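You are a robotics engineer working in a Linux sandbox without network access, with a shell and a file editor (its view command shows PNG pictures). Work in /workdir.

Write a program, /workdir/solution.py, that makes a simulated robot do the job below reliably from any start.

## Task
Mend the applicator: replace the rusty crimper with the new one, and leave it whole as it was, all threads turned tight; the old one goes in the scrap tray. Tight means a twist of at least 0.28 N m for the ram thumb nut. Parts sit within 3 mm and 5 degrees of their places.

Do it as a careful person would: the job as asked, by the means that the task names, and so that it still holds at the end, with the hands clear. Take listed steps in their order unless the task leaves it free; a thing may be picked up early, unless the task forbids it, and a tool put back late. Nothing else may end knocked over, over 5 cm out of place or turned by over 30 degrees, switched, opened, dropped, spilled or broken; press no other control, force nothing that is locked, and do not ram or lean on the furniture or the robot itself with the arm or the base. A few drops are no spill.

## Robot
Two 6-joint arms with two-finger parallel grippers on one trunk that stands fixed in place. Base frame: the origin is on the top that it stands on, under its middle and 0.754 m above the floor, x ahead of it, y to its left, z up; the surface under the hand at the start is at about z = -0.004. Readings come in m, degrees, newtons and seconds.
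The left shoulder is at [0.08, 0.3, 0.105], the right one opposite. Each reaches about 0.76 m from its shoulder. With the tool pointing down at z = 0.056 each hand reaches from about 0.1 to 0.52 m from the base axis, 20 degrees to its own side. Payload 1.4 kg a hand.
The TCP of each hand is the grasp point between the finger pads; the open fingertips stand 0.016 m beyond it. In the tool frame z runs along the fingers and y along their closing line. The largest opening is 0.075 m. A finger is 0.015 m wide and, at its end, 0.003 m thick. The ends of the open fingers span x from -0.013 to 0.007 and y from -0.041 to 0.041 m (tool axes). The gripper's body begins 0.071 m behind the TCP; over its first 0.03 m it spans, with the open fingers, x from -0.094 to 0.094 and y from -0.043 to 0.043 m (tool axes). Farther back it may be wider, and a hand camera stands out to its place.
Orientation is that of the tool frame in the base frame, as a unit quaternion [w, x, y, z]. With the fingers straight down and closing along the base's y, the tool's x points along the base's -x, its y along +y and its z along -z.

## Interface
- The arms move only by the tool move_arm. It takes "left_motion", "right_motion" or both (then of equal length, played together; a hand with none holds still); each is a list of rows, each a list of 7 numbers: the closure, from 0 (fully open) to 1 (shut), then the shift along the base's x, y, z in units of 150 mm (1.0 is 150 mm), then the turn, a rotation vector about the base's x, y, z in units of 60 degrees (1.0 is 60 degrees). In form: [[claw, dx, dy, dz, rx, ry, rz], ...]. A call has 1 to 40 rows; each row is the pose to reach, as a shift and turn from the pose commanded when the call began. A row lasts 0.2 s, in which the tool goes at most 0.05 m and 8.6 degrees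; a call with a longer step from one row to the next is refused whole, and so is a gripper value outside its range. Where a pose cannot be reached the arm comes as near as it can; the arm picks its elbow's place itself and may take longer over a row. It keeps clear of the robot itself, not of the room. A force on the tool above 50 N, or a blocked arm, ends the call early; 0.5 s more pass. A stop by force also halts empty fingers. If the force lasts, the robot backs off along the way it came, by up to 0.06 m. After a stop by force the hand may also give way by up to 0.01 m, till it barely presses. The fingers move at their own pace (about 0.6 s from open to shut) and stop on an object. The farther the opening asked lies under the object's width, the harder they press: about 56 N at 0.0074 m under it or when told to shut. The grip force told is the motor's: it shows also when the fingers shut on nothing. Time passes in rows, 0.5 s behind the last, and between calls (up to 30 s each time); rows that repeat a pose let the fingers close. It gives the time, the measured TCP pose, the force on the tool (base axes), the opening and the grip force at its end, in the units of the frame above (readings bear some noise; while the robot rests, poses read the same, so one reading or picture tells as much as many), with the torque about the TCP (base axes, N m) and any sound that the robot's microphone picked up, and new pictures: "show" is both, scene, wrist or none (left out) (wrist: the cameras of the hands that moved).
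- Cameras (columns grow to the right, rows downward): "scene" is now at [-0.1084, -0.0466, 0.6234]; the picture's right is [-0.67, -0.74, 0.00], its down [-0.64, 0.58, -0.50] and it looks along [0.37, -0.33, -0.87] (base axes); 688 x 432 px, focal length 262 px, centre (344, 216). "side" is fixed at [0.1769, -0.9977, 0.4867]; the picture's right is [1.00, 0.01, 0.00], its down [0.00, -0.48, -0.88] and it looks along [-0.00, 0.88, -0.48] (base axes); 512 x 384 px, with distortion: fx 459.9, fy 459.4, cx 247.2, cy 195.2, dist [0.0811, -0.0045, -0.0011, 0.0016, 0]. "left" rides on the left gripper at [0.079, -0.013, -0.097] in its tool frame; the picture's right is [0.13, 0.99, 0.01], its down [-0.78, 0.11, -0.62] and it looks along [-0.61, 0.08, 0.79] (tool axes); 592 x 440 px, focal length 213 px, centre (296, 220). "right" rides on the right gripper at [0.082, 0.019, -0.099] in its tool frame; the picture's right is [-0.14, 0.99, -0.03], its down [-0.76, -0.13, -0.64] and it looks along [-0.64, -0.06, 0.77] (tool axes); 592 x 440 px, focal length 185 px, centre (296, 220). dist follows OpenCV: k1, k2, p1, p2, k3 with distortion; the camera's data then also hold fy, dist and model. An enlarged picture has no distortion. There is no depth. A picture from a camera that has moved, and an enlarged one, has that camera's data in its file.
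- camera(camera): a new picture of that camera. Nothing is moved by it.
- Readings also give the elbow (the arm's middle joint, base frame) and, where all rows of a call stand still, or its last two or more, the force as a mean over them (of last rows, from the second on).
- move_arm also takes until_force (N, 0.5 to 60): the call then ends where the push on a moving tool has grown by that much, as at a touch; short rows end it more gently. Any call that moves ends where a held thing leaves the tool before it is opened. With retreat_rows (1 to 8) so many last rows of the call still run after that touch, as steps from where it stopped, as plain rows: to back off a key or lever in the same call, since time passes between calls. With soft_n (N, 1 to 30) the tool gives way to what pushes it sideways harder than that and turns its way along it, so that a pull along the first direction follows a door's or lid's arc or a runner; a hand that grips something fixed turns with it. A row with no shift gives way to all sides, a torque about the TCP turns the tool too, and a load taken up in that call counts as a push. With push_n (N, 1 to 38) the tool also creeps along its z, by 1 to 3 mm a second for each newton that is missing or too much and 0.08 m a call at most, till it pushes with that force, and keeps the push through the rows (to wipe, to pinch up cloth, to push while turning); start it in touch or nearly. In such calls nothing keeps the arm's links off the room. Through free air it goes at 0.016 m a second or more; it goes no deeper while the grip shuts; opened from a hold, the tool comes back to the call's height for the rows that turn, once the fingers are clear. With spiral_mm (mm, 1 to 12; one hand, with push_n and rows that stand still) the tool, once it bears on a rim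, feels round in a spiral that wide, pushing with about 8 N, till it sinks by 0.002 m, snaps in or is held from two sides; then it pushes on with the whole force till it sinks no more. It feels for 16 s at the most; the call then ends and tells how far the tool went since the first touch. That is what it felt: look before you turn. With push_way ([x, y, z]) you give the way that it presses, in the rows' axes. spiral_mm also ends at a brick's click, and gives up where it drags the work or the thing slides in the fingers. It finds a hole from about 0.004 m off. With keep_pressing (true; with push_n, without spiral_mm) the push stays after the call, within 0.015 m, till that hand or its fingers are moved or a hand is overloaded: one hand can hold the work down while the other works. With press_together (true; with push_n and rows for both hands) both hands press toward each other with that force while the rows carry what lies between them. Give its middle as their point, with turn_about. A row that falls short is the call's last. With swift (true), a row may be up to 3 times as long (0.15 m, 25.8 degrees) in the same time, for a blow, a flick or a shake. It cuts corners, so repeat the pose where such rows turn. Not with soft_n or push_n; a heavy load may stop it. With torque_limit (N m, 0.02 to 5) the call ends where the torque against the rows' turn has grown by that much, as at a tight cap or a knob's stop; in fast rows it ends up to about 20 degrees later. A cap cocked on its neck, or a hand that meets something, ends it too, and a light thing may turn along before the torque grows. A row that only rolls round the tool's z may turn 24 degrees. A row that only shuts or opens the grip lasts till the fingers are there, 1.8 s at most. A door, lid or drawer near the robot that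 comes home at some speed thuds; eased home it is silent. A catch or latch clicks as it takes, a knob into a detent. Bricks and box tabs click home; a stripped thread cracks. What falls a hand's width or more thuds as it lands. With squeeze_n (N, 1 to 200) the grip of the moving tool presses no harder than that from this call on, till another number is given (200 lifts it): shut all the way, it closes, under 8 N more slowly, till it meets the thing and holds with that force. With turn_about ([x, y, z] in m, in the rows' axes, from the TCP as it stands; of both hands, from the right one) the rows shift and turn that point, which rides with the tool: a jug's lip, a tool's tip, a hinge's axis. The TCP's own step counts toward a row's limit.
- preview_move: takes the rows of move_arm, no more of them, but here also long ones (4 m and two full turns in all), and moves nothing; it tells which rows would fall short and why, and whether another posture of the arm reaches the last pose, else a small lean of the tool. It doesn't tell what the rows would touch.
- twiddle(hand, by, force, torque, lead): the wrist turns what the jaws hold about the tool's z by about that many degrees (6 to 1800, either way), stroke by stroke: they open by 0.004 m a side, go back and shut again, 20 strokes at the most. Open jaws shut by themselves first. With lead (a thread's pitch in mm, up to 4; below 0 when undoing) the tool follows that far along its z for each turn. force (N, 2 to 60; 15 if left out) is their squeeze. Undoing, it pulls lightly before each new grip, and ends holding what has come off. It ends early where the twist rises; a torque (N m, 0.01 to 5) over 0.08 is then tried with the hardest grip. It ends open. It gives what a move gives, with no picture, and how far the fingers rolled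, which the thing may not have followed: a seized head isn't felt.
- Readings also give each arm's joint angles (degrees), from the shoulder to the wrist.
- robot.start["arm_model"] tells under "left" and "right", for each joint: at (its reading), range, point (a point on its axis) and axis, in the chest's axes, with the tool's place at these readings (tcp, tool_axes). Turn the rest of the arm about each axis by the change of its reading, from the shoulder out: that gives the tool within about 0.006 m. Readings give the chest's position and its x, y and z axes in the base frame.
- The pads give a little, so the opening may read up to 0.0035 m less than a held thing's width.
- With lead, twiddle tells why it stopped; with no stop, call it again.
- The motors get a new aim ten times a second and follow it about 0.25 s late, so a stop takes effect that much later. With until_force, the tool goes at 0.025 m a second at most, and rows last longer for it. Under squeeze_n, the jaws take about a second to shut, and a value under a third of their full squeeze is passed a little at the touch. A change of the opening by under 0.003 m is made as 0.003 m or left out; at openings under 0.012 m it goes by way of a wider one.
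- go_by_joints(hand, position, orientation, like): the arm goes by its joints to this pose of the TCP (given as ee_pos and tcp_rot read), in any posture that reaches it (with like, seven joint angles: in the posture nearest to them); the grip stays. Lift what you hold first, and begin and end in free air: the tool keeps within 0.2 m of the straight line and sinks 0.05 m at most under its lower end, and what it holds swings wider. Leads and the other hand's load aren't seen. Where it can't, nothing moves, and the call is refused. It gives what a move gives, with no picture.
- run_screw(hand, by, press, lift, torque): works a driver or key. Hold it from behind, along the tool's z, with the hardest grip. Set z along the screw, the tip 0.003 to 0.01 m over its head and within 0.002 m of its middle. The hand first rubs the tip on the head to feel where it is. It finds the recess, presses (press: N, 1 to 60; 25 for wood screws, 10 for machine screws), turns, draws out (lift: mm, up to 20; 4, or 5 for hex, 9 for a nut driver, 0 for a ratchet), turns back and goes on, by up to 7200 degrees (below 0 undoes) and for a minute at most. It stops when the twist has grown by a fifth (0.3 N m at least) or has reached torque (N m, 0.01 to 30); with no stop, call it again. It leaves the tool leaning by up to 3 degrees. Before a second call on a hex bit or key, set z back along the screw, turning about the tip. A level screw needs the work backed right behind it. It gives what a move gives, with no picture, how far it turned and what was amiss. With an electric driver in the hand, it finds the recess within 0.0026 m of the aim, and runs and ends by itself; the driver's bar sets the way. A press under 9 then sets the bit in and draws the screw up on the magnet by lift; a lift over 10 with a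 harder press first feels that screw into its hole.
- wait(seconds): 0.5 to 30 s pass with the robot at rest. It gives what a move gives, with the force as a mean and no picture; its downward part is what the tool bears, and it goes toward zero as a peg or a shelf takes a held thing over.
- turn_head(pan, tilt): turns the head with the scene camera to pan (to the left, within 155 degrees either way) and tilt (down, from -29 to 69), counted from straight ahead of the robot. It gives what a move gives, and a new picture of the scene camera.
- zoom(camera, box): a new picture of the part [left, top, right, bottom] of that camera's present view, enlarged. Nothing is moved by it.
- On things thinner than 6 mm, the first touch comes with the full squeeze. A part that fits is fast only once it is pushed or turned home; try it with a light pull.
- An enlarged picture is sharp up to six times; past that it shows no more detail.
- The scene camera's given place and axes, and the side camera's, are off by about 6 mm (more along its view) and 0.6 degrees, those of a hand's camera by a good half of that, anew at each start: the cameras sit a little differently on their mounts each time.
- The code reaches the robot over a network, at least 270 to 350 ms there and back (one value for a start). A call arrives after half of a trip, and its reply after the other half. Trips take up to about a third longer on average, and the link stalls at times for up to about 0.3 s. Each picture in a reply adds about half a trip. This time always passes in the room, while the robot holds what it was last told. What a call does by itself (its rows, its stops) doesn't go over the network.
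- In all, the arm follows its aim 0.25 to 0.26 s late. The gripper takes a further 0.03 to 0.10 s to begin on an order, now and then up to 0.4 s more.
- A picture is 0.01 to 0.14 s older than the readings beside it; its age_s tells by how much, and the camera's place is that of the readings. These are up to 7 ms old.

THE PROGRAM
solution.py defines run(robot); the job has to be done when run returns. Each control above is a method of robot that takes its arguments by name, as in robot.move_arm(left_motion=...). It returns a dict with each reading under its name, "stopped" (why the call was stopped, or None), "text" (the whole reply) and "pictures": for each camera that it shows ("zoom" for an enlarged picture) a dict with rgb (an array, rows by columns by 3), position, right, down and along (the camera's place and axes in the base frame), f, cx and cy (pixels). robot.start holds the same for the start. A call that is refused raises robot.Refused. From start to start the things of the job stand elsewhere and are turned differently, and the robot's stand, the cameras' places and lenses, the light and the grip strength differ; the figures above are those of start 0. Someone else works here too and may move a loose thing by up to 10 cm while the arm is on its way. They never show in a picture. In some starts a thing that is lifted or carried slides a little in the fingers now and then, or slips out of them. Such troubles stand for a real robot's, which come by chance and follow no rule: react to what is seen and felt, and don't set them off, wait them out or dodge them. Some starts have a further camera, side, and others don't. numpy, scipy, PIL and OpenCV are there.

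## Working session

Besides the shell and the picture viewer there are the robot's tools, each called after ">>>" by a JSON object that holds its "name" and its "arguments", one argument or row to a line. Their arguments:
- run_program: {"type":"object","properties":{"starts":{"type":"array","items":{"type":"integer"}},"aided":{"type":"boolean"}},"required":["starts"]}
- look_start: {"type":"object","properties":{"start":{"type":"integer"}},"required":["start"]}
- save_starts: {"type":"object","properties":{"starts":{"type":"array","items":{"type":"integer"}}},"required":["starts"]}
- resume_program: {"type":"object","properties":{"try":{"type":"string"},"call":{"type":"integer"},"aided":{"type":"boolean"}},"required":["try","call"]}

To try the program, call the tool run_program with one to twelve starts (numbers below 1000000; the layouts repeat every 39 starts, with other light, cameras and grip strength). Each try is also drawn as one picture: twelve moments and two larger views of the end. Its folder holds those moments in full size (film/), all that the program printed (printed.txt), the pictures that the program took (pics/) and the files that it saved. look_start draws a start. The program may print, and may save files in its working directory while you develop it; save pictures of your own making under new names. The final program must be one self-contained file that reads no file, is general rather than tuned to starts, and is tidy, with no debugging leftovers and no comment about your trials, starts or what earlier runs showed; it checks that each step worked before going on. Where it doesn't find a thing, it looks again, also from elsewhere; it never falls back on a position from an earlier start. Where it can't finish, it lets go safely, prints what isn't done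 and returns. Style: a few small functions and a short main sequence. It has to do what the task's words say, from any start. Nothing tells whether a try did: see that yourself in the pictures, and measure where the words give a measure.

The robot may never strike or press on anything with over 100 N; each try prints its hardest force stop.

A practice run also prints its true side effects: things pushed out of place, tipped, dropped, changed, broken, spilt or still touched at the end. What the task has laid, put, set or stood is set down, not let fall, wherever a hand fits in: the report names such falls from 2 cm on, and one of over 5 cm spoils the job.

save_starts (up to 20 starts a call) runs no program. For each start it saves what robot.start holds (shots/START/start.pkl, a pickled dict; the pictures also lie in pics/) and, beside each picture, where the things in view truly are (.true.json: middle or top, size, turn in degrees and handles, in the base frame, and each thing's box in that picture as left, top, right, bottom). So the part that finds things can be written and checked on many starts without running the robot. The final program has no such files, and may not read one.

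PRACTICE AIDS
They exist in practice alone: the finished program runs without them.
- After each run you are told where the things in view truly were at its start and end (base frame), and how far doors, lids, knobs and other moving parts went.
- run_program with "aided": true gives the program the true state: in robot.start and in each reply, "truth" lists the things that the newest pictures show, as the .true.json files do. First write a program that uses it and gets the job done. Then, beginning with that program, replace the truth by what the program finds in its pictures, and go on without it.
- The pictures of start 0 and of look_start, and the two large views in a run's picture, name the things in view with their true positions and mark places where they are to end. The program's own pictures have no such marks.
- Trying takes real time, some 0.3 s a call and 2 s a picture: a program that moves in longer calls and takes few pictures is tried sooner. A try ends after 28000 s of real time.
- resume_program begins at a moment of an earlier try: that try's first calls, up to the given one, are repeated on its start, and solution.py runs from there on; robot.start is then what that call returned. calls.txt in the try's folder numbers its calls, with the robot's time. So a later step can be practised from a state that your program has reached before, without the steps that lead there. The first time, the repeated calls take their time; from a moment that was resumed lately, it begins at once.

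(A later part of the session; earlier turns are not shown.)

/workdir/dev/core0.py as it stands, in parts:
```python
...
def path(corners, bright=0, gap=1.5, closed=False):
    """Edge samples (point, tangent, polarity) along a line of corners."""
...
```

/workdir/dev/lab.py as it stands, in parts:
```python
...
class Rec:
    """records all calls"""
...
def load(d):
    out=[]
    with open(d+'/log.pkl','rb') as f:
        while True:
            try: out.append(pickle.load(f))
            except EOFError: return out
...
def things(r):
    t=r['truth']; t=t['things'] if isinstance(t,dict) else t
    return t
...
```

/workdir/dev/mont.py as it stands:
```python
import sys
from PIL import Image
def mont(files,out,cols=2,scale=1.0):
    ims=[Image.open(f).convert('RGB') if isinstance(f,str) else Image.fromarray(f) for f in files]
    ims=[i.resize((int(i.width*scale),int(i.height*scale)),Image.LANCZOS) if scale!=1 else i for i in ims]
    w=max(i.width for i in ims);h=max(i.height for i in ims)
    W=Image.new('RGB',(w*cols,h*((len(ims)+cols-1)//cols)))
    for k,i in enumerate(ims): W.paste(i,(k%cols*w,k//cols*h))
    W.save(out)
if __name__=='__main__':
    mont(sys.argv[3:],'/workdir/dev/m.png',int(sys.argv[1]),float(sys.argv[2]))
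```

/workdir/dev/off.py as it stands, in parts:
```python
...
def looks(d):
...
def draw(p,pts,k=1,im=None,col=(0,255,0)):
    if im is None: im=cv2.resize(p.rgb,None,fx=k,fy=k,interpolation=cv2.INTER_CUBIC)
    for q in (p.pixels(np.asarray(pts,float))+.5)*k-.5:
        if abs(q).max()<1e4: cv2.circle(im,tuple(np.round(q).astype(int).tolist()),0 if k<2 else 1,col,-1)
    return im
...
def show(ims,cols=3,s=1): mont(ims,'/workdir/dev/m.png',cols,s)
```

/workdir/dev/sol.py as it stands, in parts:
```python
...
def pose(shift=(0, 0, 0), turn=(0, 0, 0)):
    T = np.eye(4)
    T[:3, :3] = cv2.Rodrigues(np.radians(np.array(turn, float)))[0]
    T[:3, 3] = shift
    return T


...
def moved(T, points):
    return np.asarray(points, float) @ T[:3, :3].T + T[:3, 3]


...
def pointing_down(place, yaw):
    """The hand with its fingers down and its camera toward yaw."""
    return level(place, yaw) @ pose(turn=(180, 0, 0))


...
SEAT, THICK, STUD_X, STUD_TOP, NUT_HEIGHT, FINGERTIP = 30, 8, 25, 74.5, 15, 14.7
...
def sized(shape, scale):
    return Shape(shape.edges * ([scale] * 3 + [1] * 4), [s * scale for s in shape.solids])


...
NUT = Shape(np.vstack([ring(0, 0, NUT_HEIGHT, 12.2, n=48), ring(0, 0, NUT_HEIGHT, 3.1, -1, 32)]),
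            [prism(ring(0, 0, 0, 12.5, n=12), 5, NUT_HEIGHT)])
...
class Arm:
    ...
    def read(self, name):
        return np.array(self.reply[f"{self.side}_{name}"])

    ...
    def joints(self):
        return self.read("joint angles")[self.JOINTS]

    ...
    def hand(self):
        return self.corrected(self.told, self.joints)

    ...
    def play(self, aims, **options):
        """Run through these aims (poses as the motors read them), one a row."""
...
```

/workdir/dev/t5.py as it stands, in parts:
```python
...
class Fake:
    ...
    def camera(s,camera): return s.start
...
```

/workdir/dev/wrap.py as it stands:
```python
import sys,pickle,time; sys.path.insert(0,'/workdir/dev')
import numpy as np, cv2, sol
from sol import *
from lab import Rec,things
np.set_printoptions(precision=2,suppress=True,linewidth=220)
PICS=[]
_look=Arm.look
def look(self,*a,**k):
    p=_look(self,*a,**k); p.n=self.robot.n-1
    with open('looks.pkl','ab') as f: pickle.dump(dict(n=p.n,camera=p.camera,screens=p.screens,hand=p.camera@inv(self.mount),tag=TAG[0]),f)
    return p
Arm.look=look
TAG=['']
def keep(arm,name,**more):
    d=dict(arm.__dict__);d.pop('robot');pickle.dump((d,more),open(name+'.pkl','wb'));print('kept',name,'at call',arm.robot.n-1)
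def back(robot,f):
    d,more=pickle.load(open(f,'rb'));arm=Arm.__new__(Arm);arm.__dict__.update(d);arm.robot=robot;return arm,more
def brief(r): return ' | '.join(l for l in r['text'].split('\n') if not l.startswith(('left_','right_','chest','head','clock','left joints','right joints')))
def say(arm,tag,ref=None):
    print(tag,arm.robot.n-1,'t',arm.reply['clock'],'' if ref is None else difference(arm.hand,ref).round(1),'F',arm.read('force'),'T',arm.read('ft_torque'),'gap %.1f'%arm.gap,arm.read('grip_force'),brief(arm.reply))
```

```bash
cd /workdir && cut -c1-200 runs/012_start2/printed.txt | sed -e 's/(\[0.3[0-9]*, 0.3[0-9]*, 0.0[0-9]*\], [-0-9.]*, 0)//' | head -78; grep -c . runs/009_start2/printed.txt; grep stroke runs/009_start2/printed.txt | head -4 | cut -c1-200
```

```text
nut 0.9 [ 0.52 -1.74  0.14 -0.01  0.02 -0.  ]
grip 7 t 527.5 [ 0.4  0.3  0.4  0.2  0.1 -0. ] F [0.4 0.4 0.1] T [-0.01 -0.04 -0.01] gap 24.5 51.8 
in hand 0.711864406779661 [ 0.15 -0.3   0.01  0.02 -0.08  0.  ]
body 1.0 [ 0.76 -0.07  0.21 -0.04 -0.01 -0.1 ]
over 16 t 551.6 [-0.1  0.1  0.5  0.   0.  -0. ] F [-0.6  0.5 -1.3] T [ 0.   -0.05 -0.01] gap 24.5 52.3 
down12 17 t 553.2 [-0.9  0.2 11.5  0.   0.  -0. ] F [-0.6  0.4  0.3] T [ 0.01  0.05 -0.01] gap 24.5 52.3 
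down8 18 t 554.7 [ 0.1  0.5  7.   0.1 -0.1  0.3] F [0.2 0.8 0.9] T [-0.01  0.01 -0.04] gap 24.5 51.8 
down5 19 t 556.2 [-0.3  0.4  5.3  0.1 -0.1 -0. ] F [ 2.2 -0.4  4.3] T [0.23 0.15 0.02] gap 24.5 51.8 
down2 20 t 557.6 [-0.5  0.8  5.2  0.1 -0.1  0.2] F [-1.5  0.6  6.3] T [0.12 0.07 0.04] gap 24.5 52.3 
[, ([0.242, 0.305, 0.07], -93.0, 0)]
stroke0 22 t 563.9 [ 0.5  0.2  4.4 -0.1  0.2  1.2] F [-2.2  1.3 -0.4] T [ 0.1  -0.35  0.1 ] gap 24.5 52.2 
     [ 13.1 -22.  131.4  67.9  88.8 -85. ] [, ([0.242, 0.305, 0.069], 84.0, 0)]
stroke1 28 t 579.4 [0.2 1.5 3.6 0.2 0.2 1.1] F [ 0.1 -0.4  0.9] T [ 0.07 -0.31  0.05] gap 24.5 52.1 
     [ 12.9 -21.9 131.6  67.7  89.1 -85.3] [, ([0.242, 0.305, 0.069], -99.0, 0)]
stroke2 34 t 595.2 [0.1 1.1 4.5 0.5 0.2 1.8] F [-0.4  0.5 -0.8] T [ 0.09 -0.56  0.08] gap 24.3 52.1 
     [ 13.4 -21.8 131.4  67.8  89.4 -84.2] [, ([0.242, 0.305, 0.068], 79.0, 0)]
stroke3 41 t 614.5 [-0.1  1.3  2.8  0.2  0.3  1.8] F [-0.8  0.1  0.1] T [ 0.13 -0.8   0.05] gap 24.1 52.0 
     [ 13.  -21.7 131.7  67.5  89.1 -84.5] [, ([0.242, 0.305, 0.068], -103.0, 0)]
stroke4 50 t 640.9 [-0.2  1.2  3.3  0.2  0.4  2.1] F [-2.4  2.4  0.1] T [-0.09 -1.27  0.09] gap 24.0 51.9 
     [ 13.  -21.6 131.6  67.7  89.1 -84.2] [, ([0.242, 0.305, 0.067], 75.0, 0)]
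stroke5 57 t 660.0 [0.2 1.1 2.5 0.2 0.3 1.8] F [-0.9 -0.2  0.5] T [ 0.08 -0.76  0.08] gap 24.0 51.8 
     [ 13.2 -21.7 131.8  67.4  89.2 -84.4] [, ([0.242, 0.305, 0.067], -105.0, 0)]
stroke6 63 t 675.5 [-0.1  1.2  1.9  0.   0.2  1.8] F [-1.9 -0.8 -0.9] T [ 0.13 -0.97  0.06] gap 23.6 51.7 
     [ 12.9 -21.8 131.9  67.3  89.  -84.7] [, ([0.242, 0.305, 0.066], 73.0, 0)]
stroke7 69 t 691.1 [0.2 1.  1.5 0.1 0.2 1.4] F [ 2.7 -1.1 -0.3] T [ 0.41 -0.07  0.09] gap 23.6 51.7 
     [ 13.1 -21.7 132.   67.2  89.  -84.9] [, ([0.242, 0.305, 0.066], -110.0, 0)]
stroke8 75 t 706.6 [-0.1  1.3  0.5  0.1  0.4  1.5] F [-0.5 -2.6 -0.9] T [ 0.49 -0.55  0.09] gap 24.0 51.5 
     [ 12.8 -21.6 132.2  67.   89.  -84.9] [, ([0.242, 0.305, 0.065], 68.0, 0)]
stroke9 81 t 722.1 [-0.   1.1  0.   0.2  0.5  2.1] F [-3.2  0.6  0.7] T [ 0.31 -1.33  0.08] gap 24.0 51.6 
     [ 13.  -21.2 132.1  67.   89.  -84.1] [, ([0.242, 0.305, 0.065], -112.0, 0)]
stroke10 87 t 737.7 [ 0.2  1.5 -0.7  0.3  0.2  1.8] F [-1.6 -3.5 -0.7] T [ 0.42 -0.85  0.07] gap 24.1 51.8 
     [ 13.  -21.6 132.4  66.7  89.1 -84.5] [, ([0.242, 0.305, 0.064], 65.0, 0)]
stroke11 93 t 753.8 [-0.2  1.4 -0.6  0.1  0.2 13.3] F [-1.6  2.6 -0.5] T [-0.3   0.11 -0.15] gap 24.1 52.0 stopped in row 23 (left hand): the torque grew by the amount asked; the commanded pose is now
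     [ 12.2 -19.7 131.2  65.8  89.  -73.7] [, ([0.242, 0.305, 0.064], -105.0, 0)]
more0 95 t 755.6  F [ 0.2 -0.2  0.1] T [ 0.01 -0.24 -0.04] gap 24.1 51.5 
     [ 12.3 -19.7 131.2  65.8  89.  -73.8] [ 0.    0.2   0.    0.06 -0.04 -1.34] [, ([0.242, 0.305, 0.064], -105.0, 0)]
more1 97 t 757.4  F [ 0.  -1.3  0.9] T [ 0.03 -0.2   0.1 ] gap 24.1 52.0 
     [ 12.2 -19.7 131.2  65.9  89.  -74. ] [ 0.    0.1  -0.1   0.12 -0.08 -2.83] [, ([0.242, 0.305, 0.064], -105.0, 0)]
more2 99 t 759.1  F [ 0.7 -2.6 -0.1] T [ 0.3  -0.49  0.28] gap 24.1 51.9 
     [ 12.3 -19.8 131.2  65.9  89.  -74.2] [ 0.    0.2  -0.2   0.17 -0.11 -4.01] [, ([0.242, 0.305, 0.064], -105.0, 0)]
more3 101 t 760.9  F [-1.6 -3.   0.3] T [ 0.43 -1.01  0.28] gap 24.1 52.0 
     [ 12.2 -19.9 131.3  66.   88.9 -74.9] [ 0.    0.1  -0.2   0.22 -0.15 -4.86] [, ([0.242, 0.305, 0.064], -105.0, 0)]
more4 103 t 762.6  F [-2.6 -1.2  0.5] T [ 0.09 -0.85  0.34] gap 24.1 51.6 
     [ 12.4 -20.1 131.4  66.1  88.9 -76. ] [ 0.1   0.4  -0.2   0.33 -0.26 -5.14] [, ([0.242, 0.305, 0.064], -107.0, 0)]
more5 105 t 764.4  F [-2.2 -2.9  0.4] T [ 0.38 -1.02  0.33] gap 24.1 52.4 
     [ 12.4 -20.3 131.6  66.2  88.9 -77.5] [ 0.1   0.3  -0.3   0.36 -0.28 -5.18] [, ([0.242, 0.305, 0.064], -108.0, 0)]
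more6 107 t 766.2  F [-0.7 -1.2 -0.6] T [ 0.23 -0.93  0.4 ] gap 24.1 52.0 
     [ 12.5 -20.5 131.7  66.3  88.8 -78.5] [ 0.2   0.5  -0.4   0.41 -0.14 -5.46] [, ([0.242, 0.305, 0.064], -109.0, 0)]
more7 109 t 768.0  F [-2.1 -2.6 -0.5] T [ 0.44 -0.96  0.46] gap 24.1 52.1 
     [ 12.5 -20.7 131.8  66.4  88.8 -79.9] [ 0.2   0.5  -0.4   0.43 -0.33 -5.66] [, ([0.242, 0.305, 0.064], -110.0, 0)]
more8 111 t 769.7  F [-1.8 -2.3  0.2] T [ 0.3  -0.98  0.42] gap 24.1 52.2 
     [ 12.5 -21.  132.   66.5  88.7 -81.4] [ 0.    0.9  -0.6   0.45 -0.36 -5.54] [, ([0.242, 0.305, 0.064], -112.0, 0)]
more9 113 t 771.5  F [ 0.1 -1.6  1.3] T [ 0.09 -0.19  0.52] gap 24.1 51.8 
     [ 12.6 -21.3 132.2  66.6  88.7 -82.9] [ 0.    1.   -0.7   0.49 -0.22 -5.5 ] [, ([0.242, 0.305, 0.064], -113.0, 0)]
more10 115 t 773.3  F [ 2.2 -1.1  0.7] T [ 0.12 -0.16  0.49] gap 24.1 52.4 
     [ 12.7 -21.5 132.3  66.8  88.7 -84.2] [-0.1   1.1  -0.9   0.43 -0.32 -5.62] [, ([0.242, 0.305, 0.064], -114.0, 0)]
more11 117 t 775.0  F [ 1.9 -1.7  0.4] T [ 0.12 -0.09  0.54] gap 24.1 52.1 
     [ 12.7 -21.9 132.5  66.9  88.7 -86. ] [ 0.    1.1  -1.    0.55 -0.27 -5.41] [, ([0.242, 0.305, 0.064], -116.0, 0)]
more12 119 t 776.7  F [ 2.1 -1.2  0.9] T [ 0.1  -0.05  0.55] gap 24.1 51.3 
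     [ 12.7 -22.1 132.6  67.   88.7 -87.2] [ 0.    1.2  -1.    0.58 -0.3  -5.61] [, ([0.242, 0.305, 0.064], -117.0, 0)]
more13 121 t 778.5  F [ 1.9 -1.6  0.1] T [ 0.   -0.15  0.51] gap 24.1 51.5 
     [ 12.7 -22.5 132.8  67.1  88.6 -88.7] [ 0.    1.2  -1.1   0.54 -0.23 -5.64] [, ([0.242, 0.305, 0.064], -118.0, 0)]
[, ([0.242, 0.305, 0.064], -118.0, 0)]
nut 0.875 [ 0.5  -1.26  0.25 -0.01  0.03 -0.  ]
grip 137 t 823.4 [-0.3 -0.1 -0.7 -0.  -0.  -0. ] F [-0.1 -0.9 -0.6] T [-0.02 -0.02 -0.03] gap 24.5 52.0 
in hand 0.5333333333333333 [-1.92 -0.31  0.18  0.02  0.    0.  ]
body 0.9788359788359788 [0.74 0.42 0.27 0.   0.01 0.01]
over 148 t 854.6 [ 0.  -0.1 -0.8 -0.  -0.1 -0.1] F [ 0.9  0.7 -0.3] T [ 0.01 -0.01 -0.04] gap 24.5 51.9 
down12 149 t 856.3 [-0.1  0.4 11.4  0.1  0.   0.2] F [0.8 1.  1.1] T [ 0.01  0.01 -0.03] gap 24.5 52.1 
down8 150 t 857.8 [-0.1  0.2  8.   0.1  0.1 -0.1] F [-0.4  0.4  1.3] T [-0.04  0.03  0.  ] gap 24.5 51.8 
down5 151 t 859.2 [-0.5  1.8  6.1  0.2 -0.   0.1] F [ 0.9 -0.3  1.1] T [0.05 0.03 0.03] gap 24.5 51.5 
down2 152 t 860.9 [-0.2  0.5  4.2  0.2  0.2 -0. ] F [-1.3  4.   6.9] T [-0.13 -0.18 -0.01] gap 24.5 52.2 
[([0.243, 0.356, 0.07], -118.0, 0), ([0.242, 0.305, 0.064], -118.0, 0)]
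stroke0 154 t 866.9 [-0.6 -0.5  3.  -0.3  0.5  1.5] F [-1.2 -0.9 -2.4] T [-0.05 -0.86  0.07] gap 24.5 51.8 
     [  -5.1  -22.2  131.8   68.    88.7 -102.9] [([0.243, 0.356, 0.069], 59.0, 0), ([0.242, 0.305, 0.064], -118.0, 0)]
stroke1 160 t 882.4 [-0.6  1.3  3.6 -0.2  0.6  1.8] F [-1.3  0.4  0.2] T [-0.14 -0.68  0.07] gap 24.5 51.8 
     [  -4.8  -22.1  131.6   68.2   88.9 -102.4] [([0.243, 0.356, 0.069], -123.0, 0), ([0.242, 0.305, 0.064], -118.0, 0)]
stroke2 166 t 897.9 [-0.9  0.7  3.7 -0.3  0.7  1.5] F [0.4 0.1 0.1] T [ 0.05 -0.49  0.04] gap 24.5 51.8 
28
```

```bash
cd /workdir && tail -8 runs/012_start2/calls.txt
cat > solution.py <<'EOF'
import sys; sys.path.insert(0,'/workdir/dev')
from wrap import *
def run(robot):
    robot=Rec(robot);t0=time.time()
    arm,m=back(robot,'/workdir/runs/009_start2/nuts.pkl');body,k=m['body'],m['k']
    arm.reply=robot.wait(seconds=.5);arm.aim=arm.told;arm.opening=0
    def tr():
        r=robot.camera(camera=arm.side)
        return [(t['yaw']) for t in things(r) if 'nut' in t['name']]
    for lim in(.4,.5,.6,.7,.8,1,1.2,1.5,2):
        arm.play([arm.aim@pose(turn=(0,0,1.5*i)) for i in range(1,25)],torque_limit=lim);say(arm,'lim%.1f'%lim);print('    ',arm.joints[5],tr())
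        arm.reply=robot.wait(seconds=.5);print('     wait',arm.read('ft_torque'))
EOF
```

```text
435 1034.1 s move_arm
436 1037.8 s move_arm
437 1039.2 s move_arm
438 1045.1 s move_arm
439 1045.4 s camera
440 1047.0 s move_arm
441 1048.9 s move_arm
442 1049.3 s camera
```

>>> {"name": "resume_program", "arguments": {
  "try": "012_start2",
  "call": 439,
  "aided": true
}}

```text
start 2: the program ran to its end; ended at 1087 s after 28 calls; force stops 0; side effects: ar nut0 is still touched; picture: runs/013_start2/film.png
truly, at the start (base frame, m): crimper middle [0.302, 0.143, 0.01], turned 82.0 degrees; blue spacer middle [0.242, 0.331, 0.036], turned -92.0 degrees; outer punch middle [0.242, 0.317, 0.044], turned -92.0 degrees; clamp plate middle [0.242, 0.331, 0.052], turned -92.0 degrees; ram thumb nut middle [0.243, 0.356, 0.064], turned 61.0 degrees; ram thumb nut middle [0.242, 0.305, 0.065], turned 104.0 degrees; rusty crimper middle [0.242, 0.314, 0.028], turned -92.0 degrees; scrap tray top [0.119, 0.499, -0.003], turned -51.0 degrees; leaflet middle [0.521, 0.331, 0.121], turned -92.0 degrees; crimper rest middle [0.315, 0.13, -0.001], turned -108.0 degrees; anvils bin middle [0.607, -0.311, 0.051], turned -91.0 degrees; dowels bin middle [0.612, -0.149, 0.051], turned -91.0 degrees; scrap tray middle [0.119, 0.499, 0.007], turned -51.0 degrees; spacers bin middle [0.617, 0.013, 0.051], turned -92.0 degrees; guides bin middle [0.637, 0.624, 0.051], turned -92.0 degrees
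truly, at the end (base frame, m): crimper middle [0.302, 0.143, 0.01], turned 82.0 degrees; blue spacer middle [0.243, 0.331, 0.036], turned -92.0 degrees; outer punch middle [0.242, 0.317, 0.044], turned -92.0 degrees; clamp plate middle [0.243, 0.331, 0.052], turned -92.0 degrees; ram thumb nut middle [0.243, 0.356, 0.064], turned -158.0 degrees; ram thumb nut middle [0.242, 0.305, 0.064], turned -118.0 degrees; rusty crimper middle [0.242, 0.314, 0.028], turned -92.0 degrees; scrap tray top [0.119, 0.499, -0.003], turned -51.0 degrees; scrap tray middle [0.119, 0.499, 0.007], turned -51.0 degrees; anvils bin middle [0.607, -0.311, 0.051], turned -91.0 degrees; crimper rest middle [0.315, 0.13, -0.001], turned -108.0 degrees; leaflet middle [0.521, 0.331, 0.121], turned -92.0 degrees; dowels bin middle [0.612, -0.149, 0.051], turned -91.0 degrees; spacers bin middle [0.617, 0.013, 0.051], turned -92.0 degrees
lim0.4 2 t 1048.8  F [-0.5 -1.1 -0.3] T [ 0.09 -0.09 -0.06] gap 24.3 52.2 stopped in row 4 (left hand): the torque grew by the amount asked; the commanded pose is now the measured one
     -87.3 [-134.0, -118.0]
     wait [ 0.05 -0.28 -0.06]
lim0.5 5 t 1053.3  F [-0.5  0.1  0.6] T [ 0.   -0.14 -0.04] gap 24.3 52.0 stopped in row 5 (left hand): the torque grew by the amount asked; the commanded pose is now the measured one
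     -90.2 [-137.0, -118.0]
     wait [ 0.04 -0.26 -0.01]
lim0.6 8 t 1058.2  F [0.4 1.3 0.3] T [-0.14  0.34 -0.07] gap 24.3 52.1 stopped in row 7 (left hand): the torque grew by the amount asked; the commanded pose is now the measured one
     -95.4 [-141.0, -118.0]
     wait [-0.05  0.28 -0.01]
lim0.7 11 t 1063.2  F [0.6 0.7 0.5] T [-0.07  0.55 -0.06] gap 24.3 51.7 stopped in row 8 (left hand): the torque grew by the amount asked; the commanded pose is now the measured one
     -101.0 [-146.0, -118.0]
     wait [ 0.01  0.29 -0.06]
lim0.8 14 t 1068.6  F [-0.2  1.4 -0.2] T [-0.08  0.56 -0.07] gap 24.3 52.3 stopped in row 8 (left hand): the torque grew by the amount asked; the commanded pose is now the measured one
     -106.9 [-151.0, -118.0]
     wait [ 0.    0.22 -0.1 ]
lim1.0 17 t 1074.9  F [2.3 2.7 0.4] T [-0.38  0.04  0.51] gap 24.3 51.8 left hand out of reach, approached as far as the arm can: row 10 (row 10: joint 6 at its end (1 is at the shoulder); short by 0.003 m and 3.0 degrees)
     -113.7 [-155.0, -118.0]
     wait [-0.27 -0.06  0.47]
lim1.2 20 t 1078.2  F [ 2.   3.8 -0.4] T [-0.31 -0.06  0.43] gap 24.1 51.7 left hand out of reach, approached as far as the arm can: row 3 (row 3: joint 6 at its end (1 is at the shoulder); short by 0.003 m and 3.0 degrees)
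     -114.4 [-157.0, -118.0]
     wait [-0.31 -0.32  0.35]
lim1.5 23 t 1081.5  F [2.3 3.8 0.3] T [-0.09 -0.06  0.39] gap 24.1 52.0 left hand out of reach, approached as far as the arm can: row 3 (row 3: joint 6 at its end (1 is at the shoulder); short by 0.004 m and 3.0 degrees)
     -114.5 [-157.0, -118.0]
     wait [-0.08 -0.49  0.3 ]
lim2.0 26 t 1084.7  F [-0.5  5.2 -1.7] T [-0.24 -0.41  0.3 ] gap 24.1 51.9 left hand out of reach, approached as far as the arm can: row 3 (row 3: joint 6 at its end (1 is at the shoulder); short by 0.003 m and 3.0 degrees)
     -114.7 [-158.0, -118.0]
     wait [-0.25 -0.37  0.27]
```

```bash
cd /workdir/dev
cat > t4.py <<'EOF'
from off import *
V=looks('012');d,m=pickle.load(open('/workdir/runs/010_start2/bare.pkl','rb'));body,k=m['body'],m['k']
ims=[];nut=sized(NUT,k);G=pointing_down((0,0,6*k+FINGERTIP),0)
for p in V:
    if p.tag[0]=='held': ims.append(draw(p,moved(p.hand@inv(G),nut.edges[:,:3])))
    else: ims.append(p.rgb)
show(ims,3,.85)
EOF
python3 t4.py
```

```text
(no output)
```

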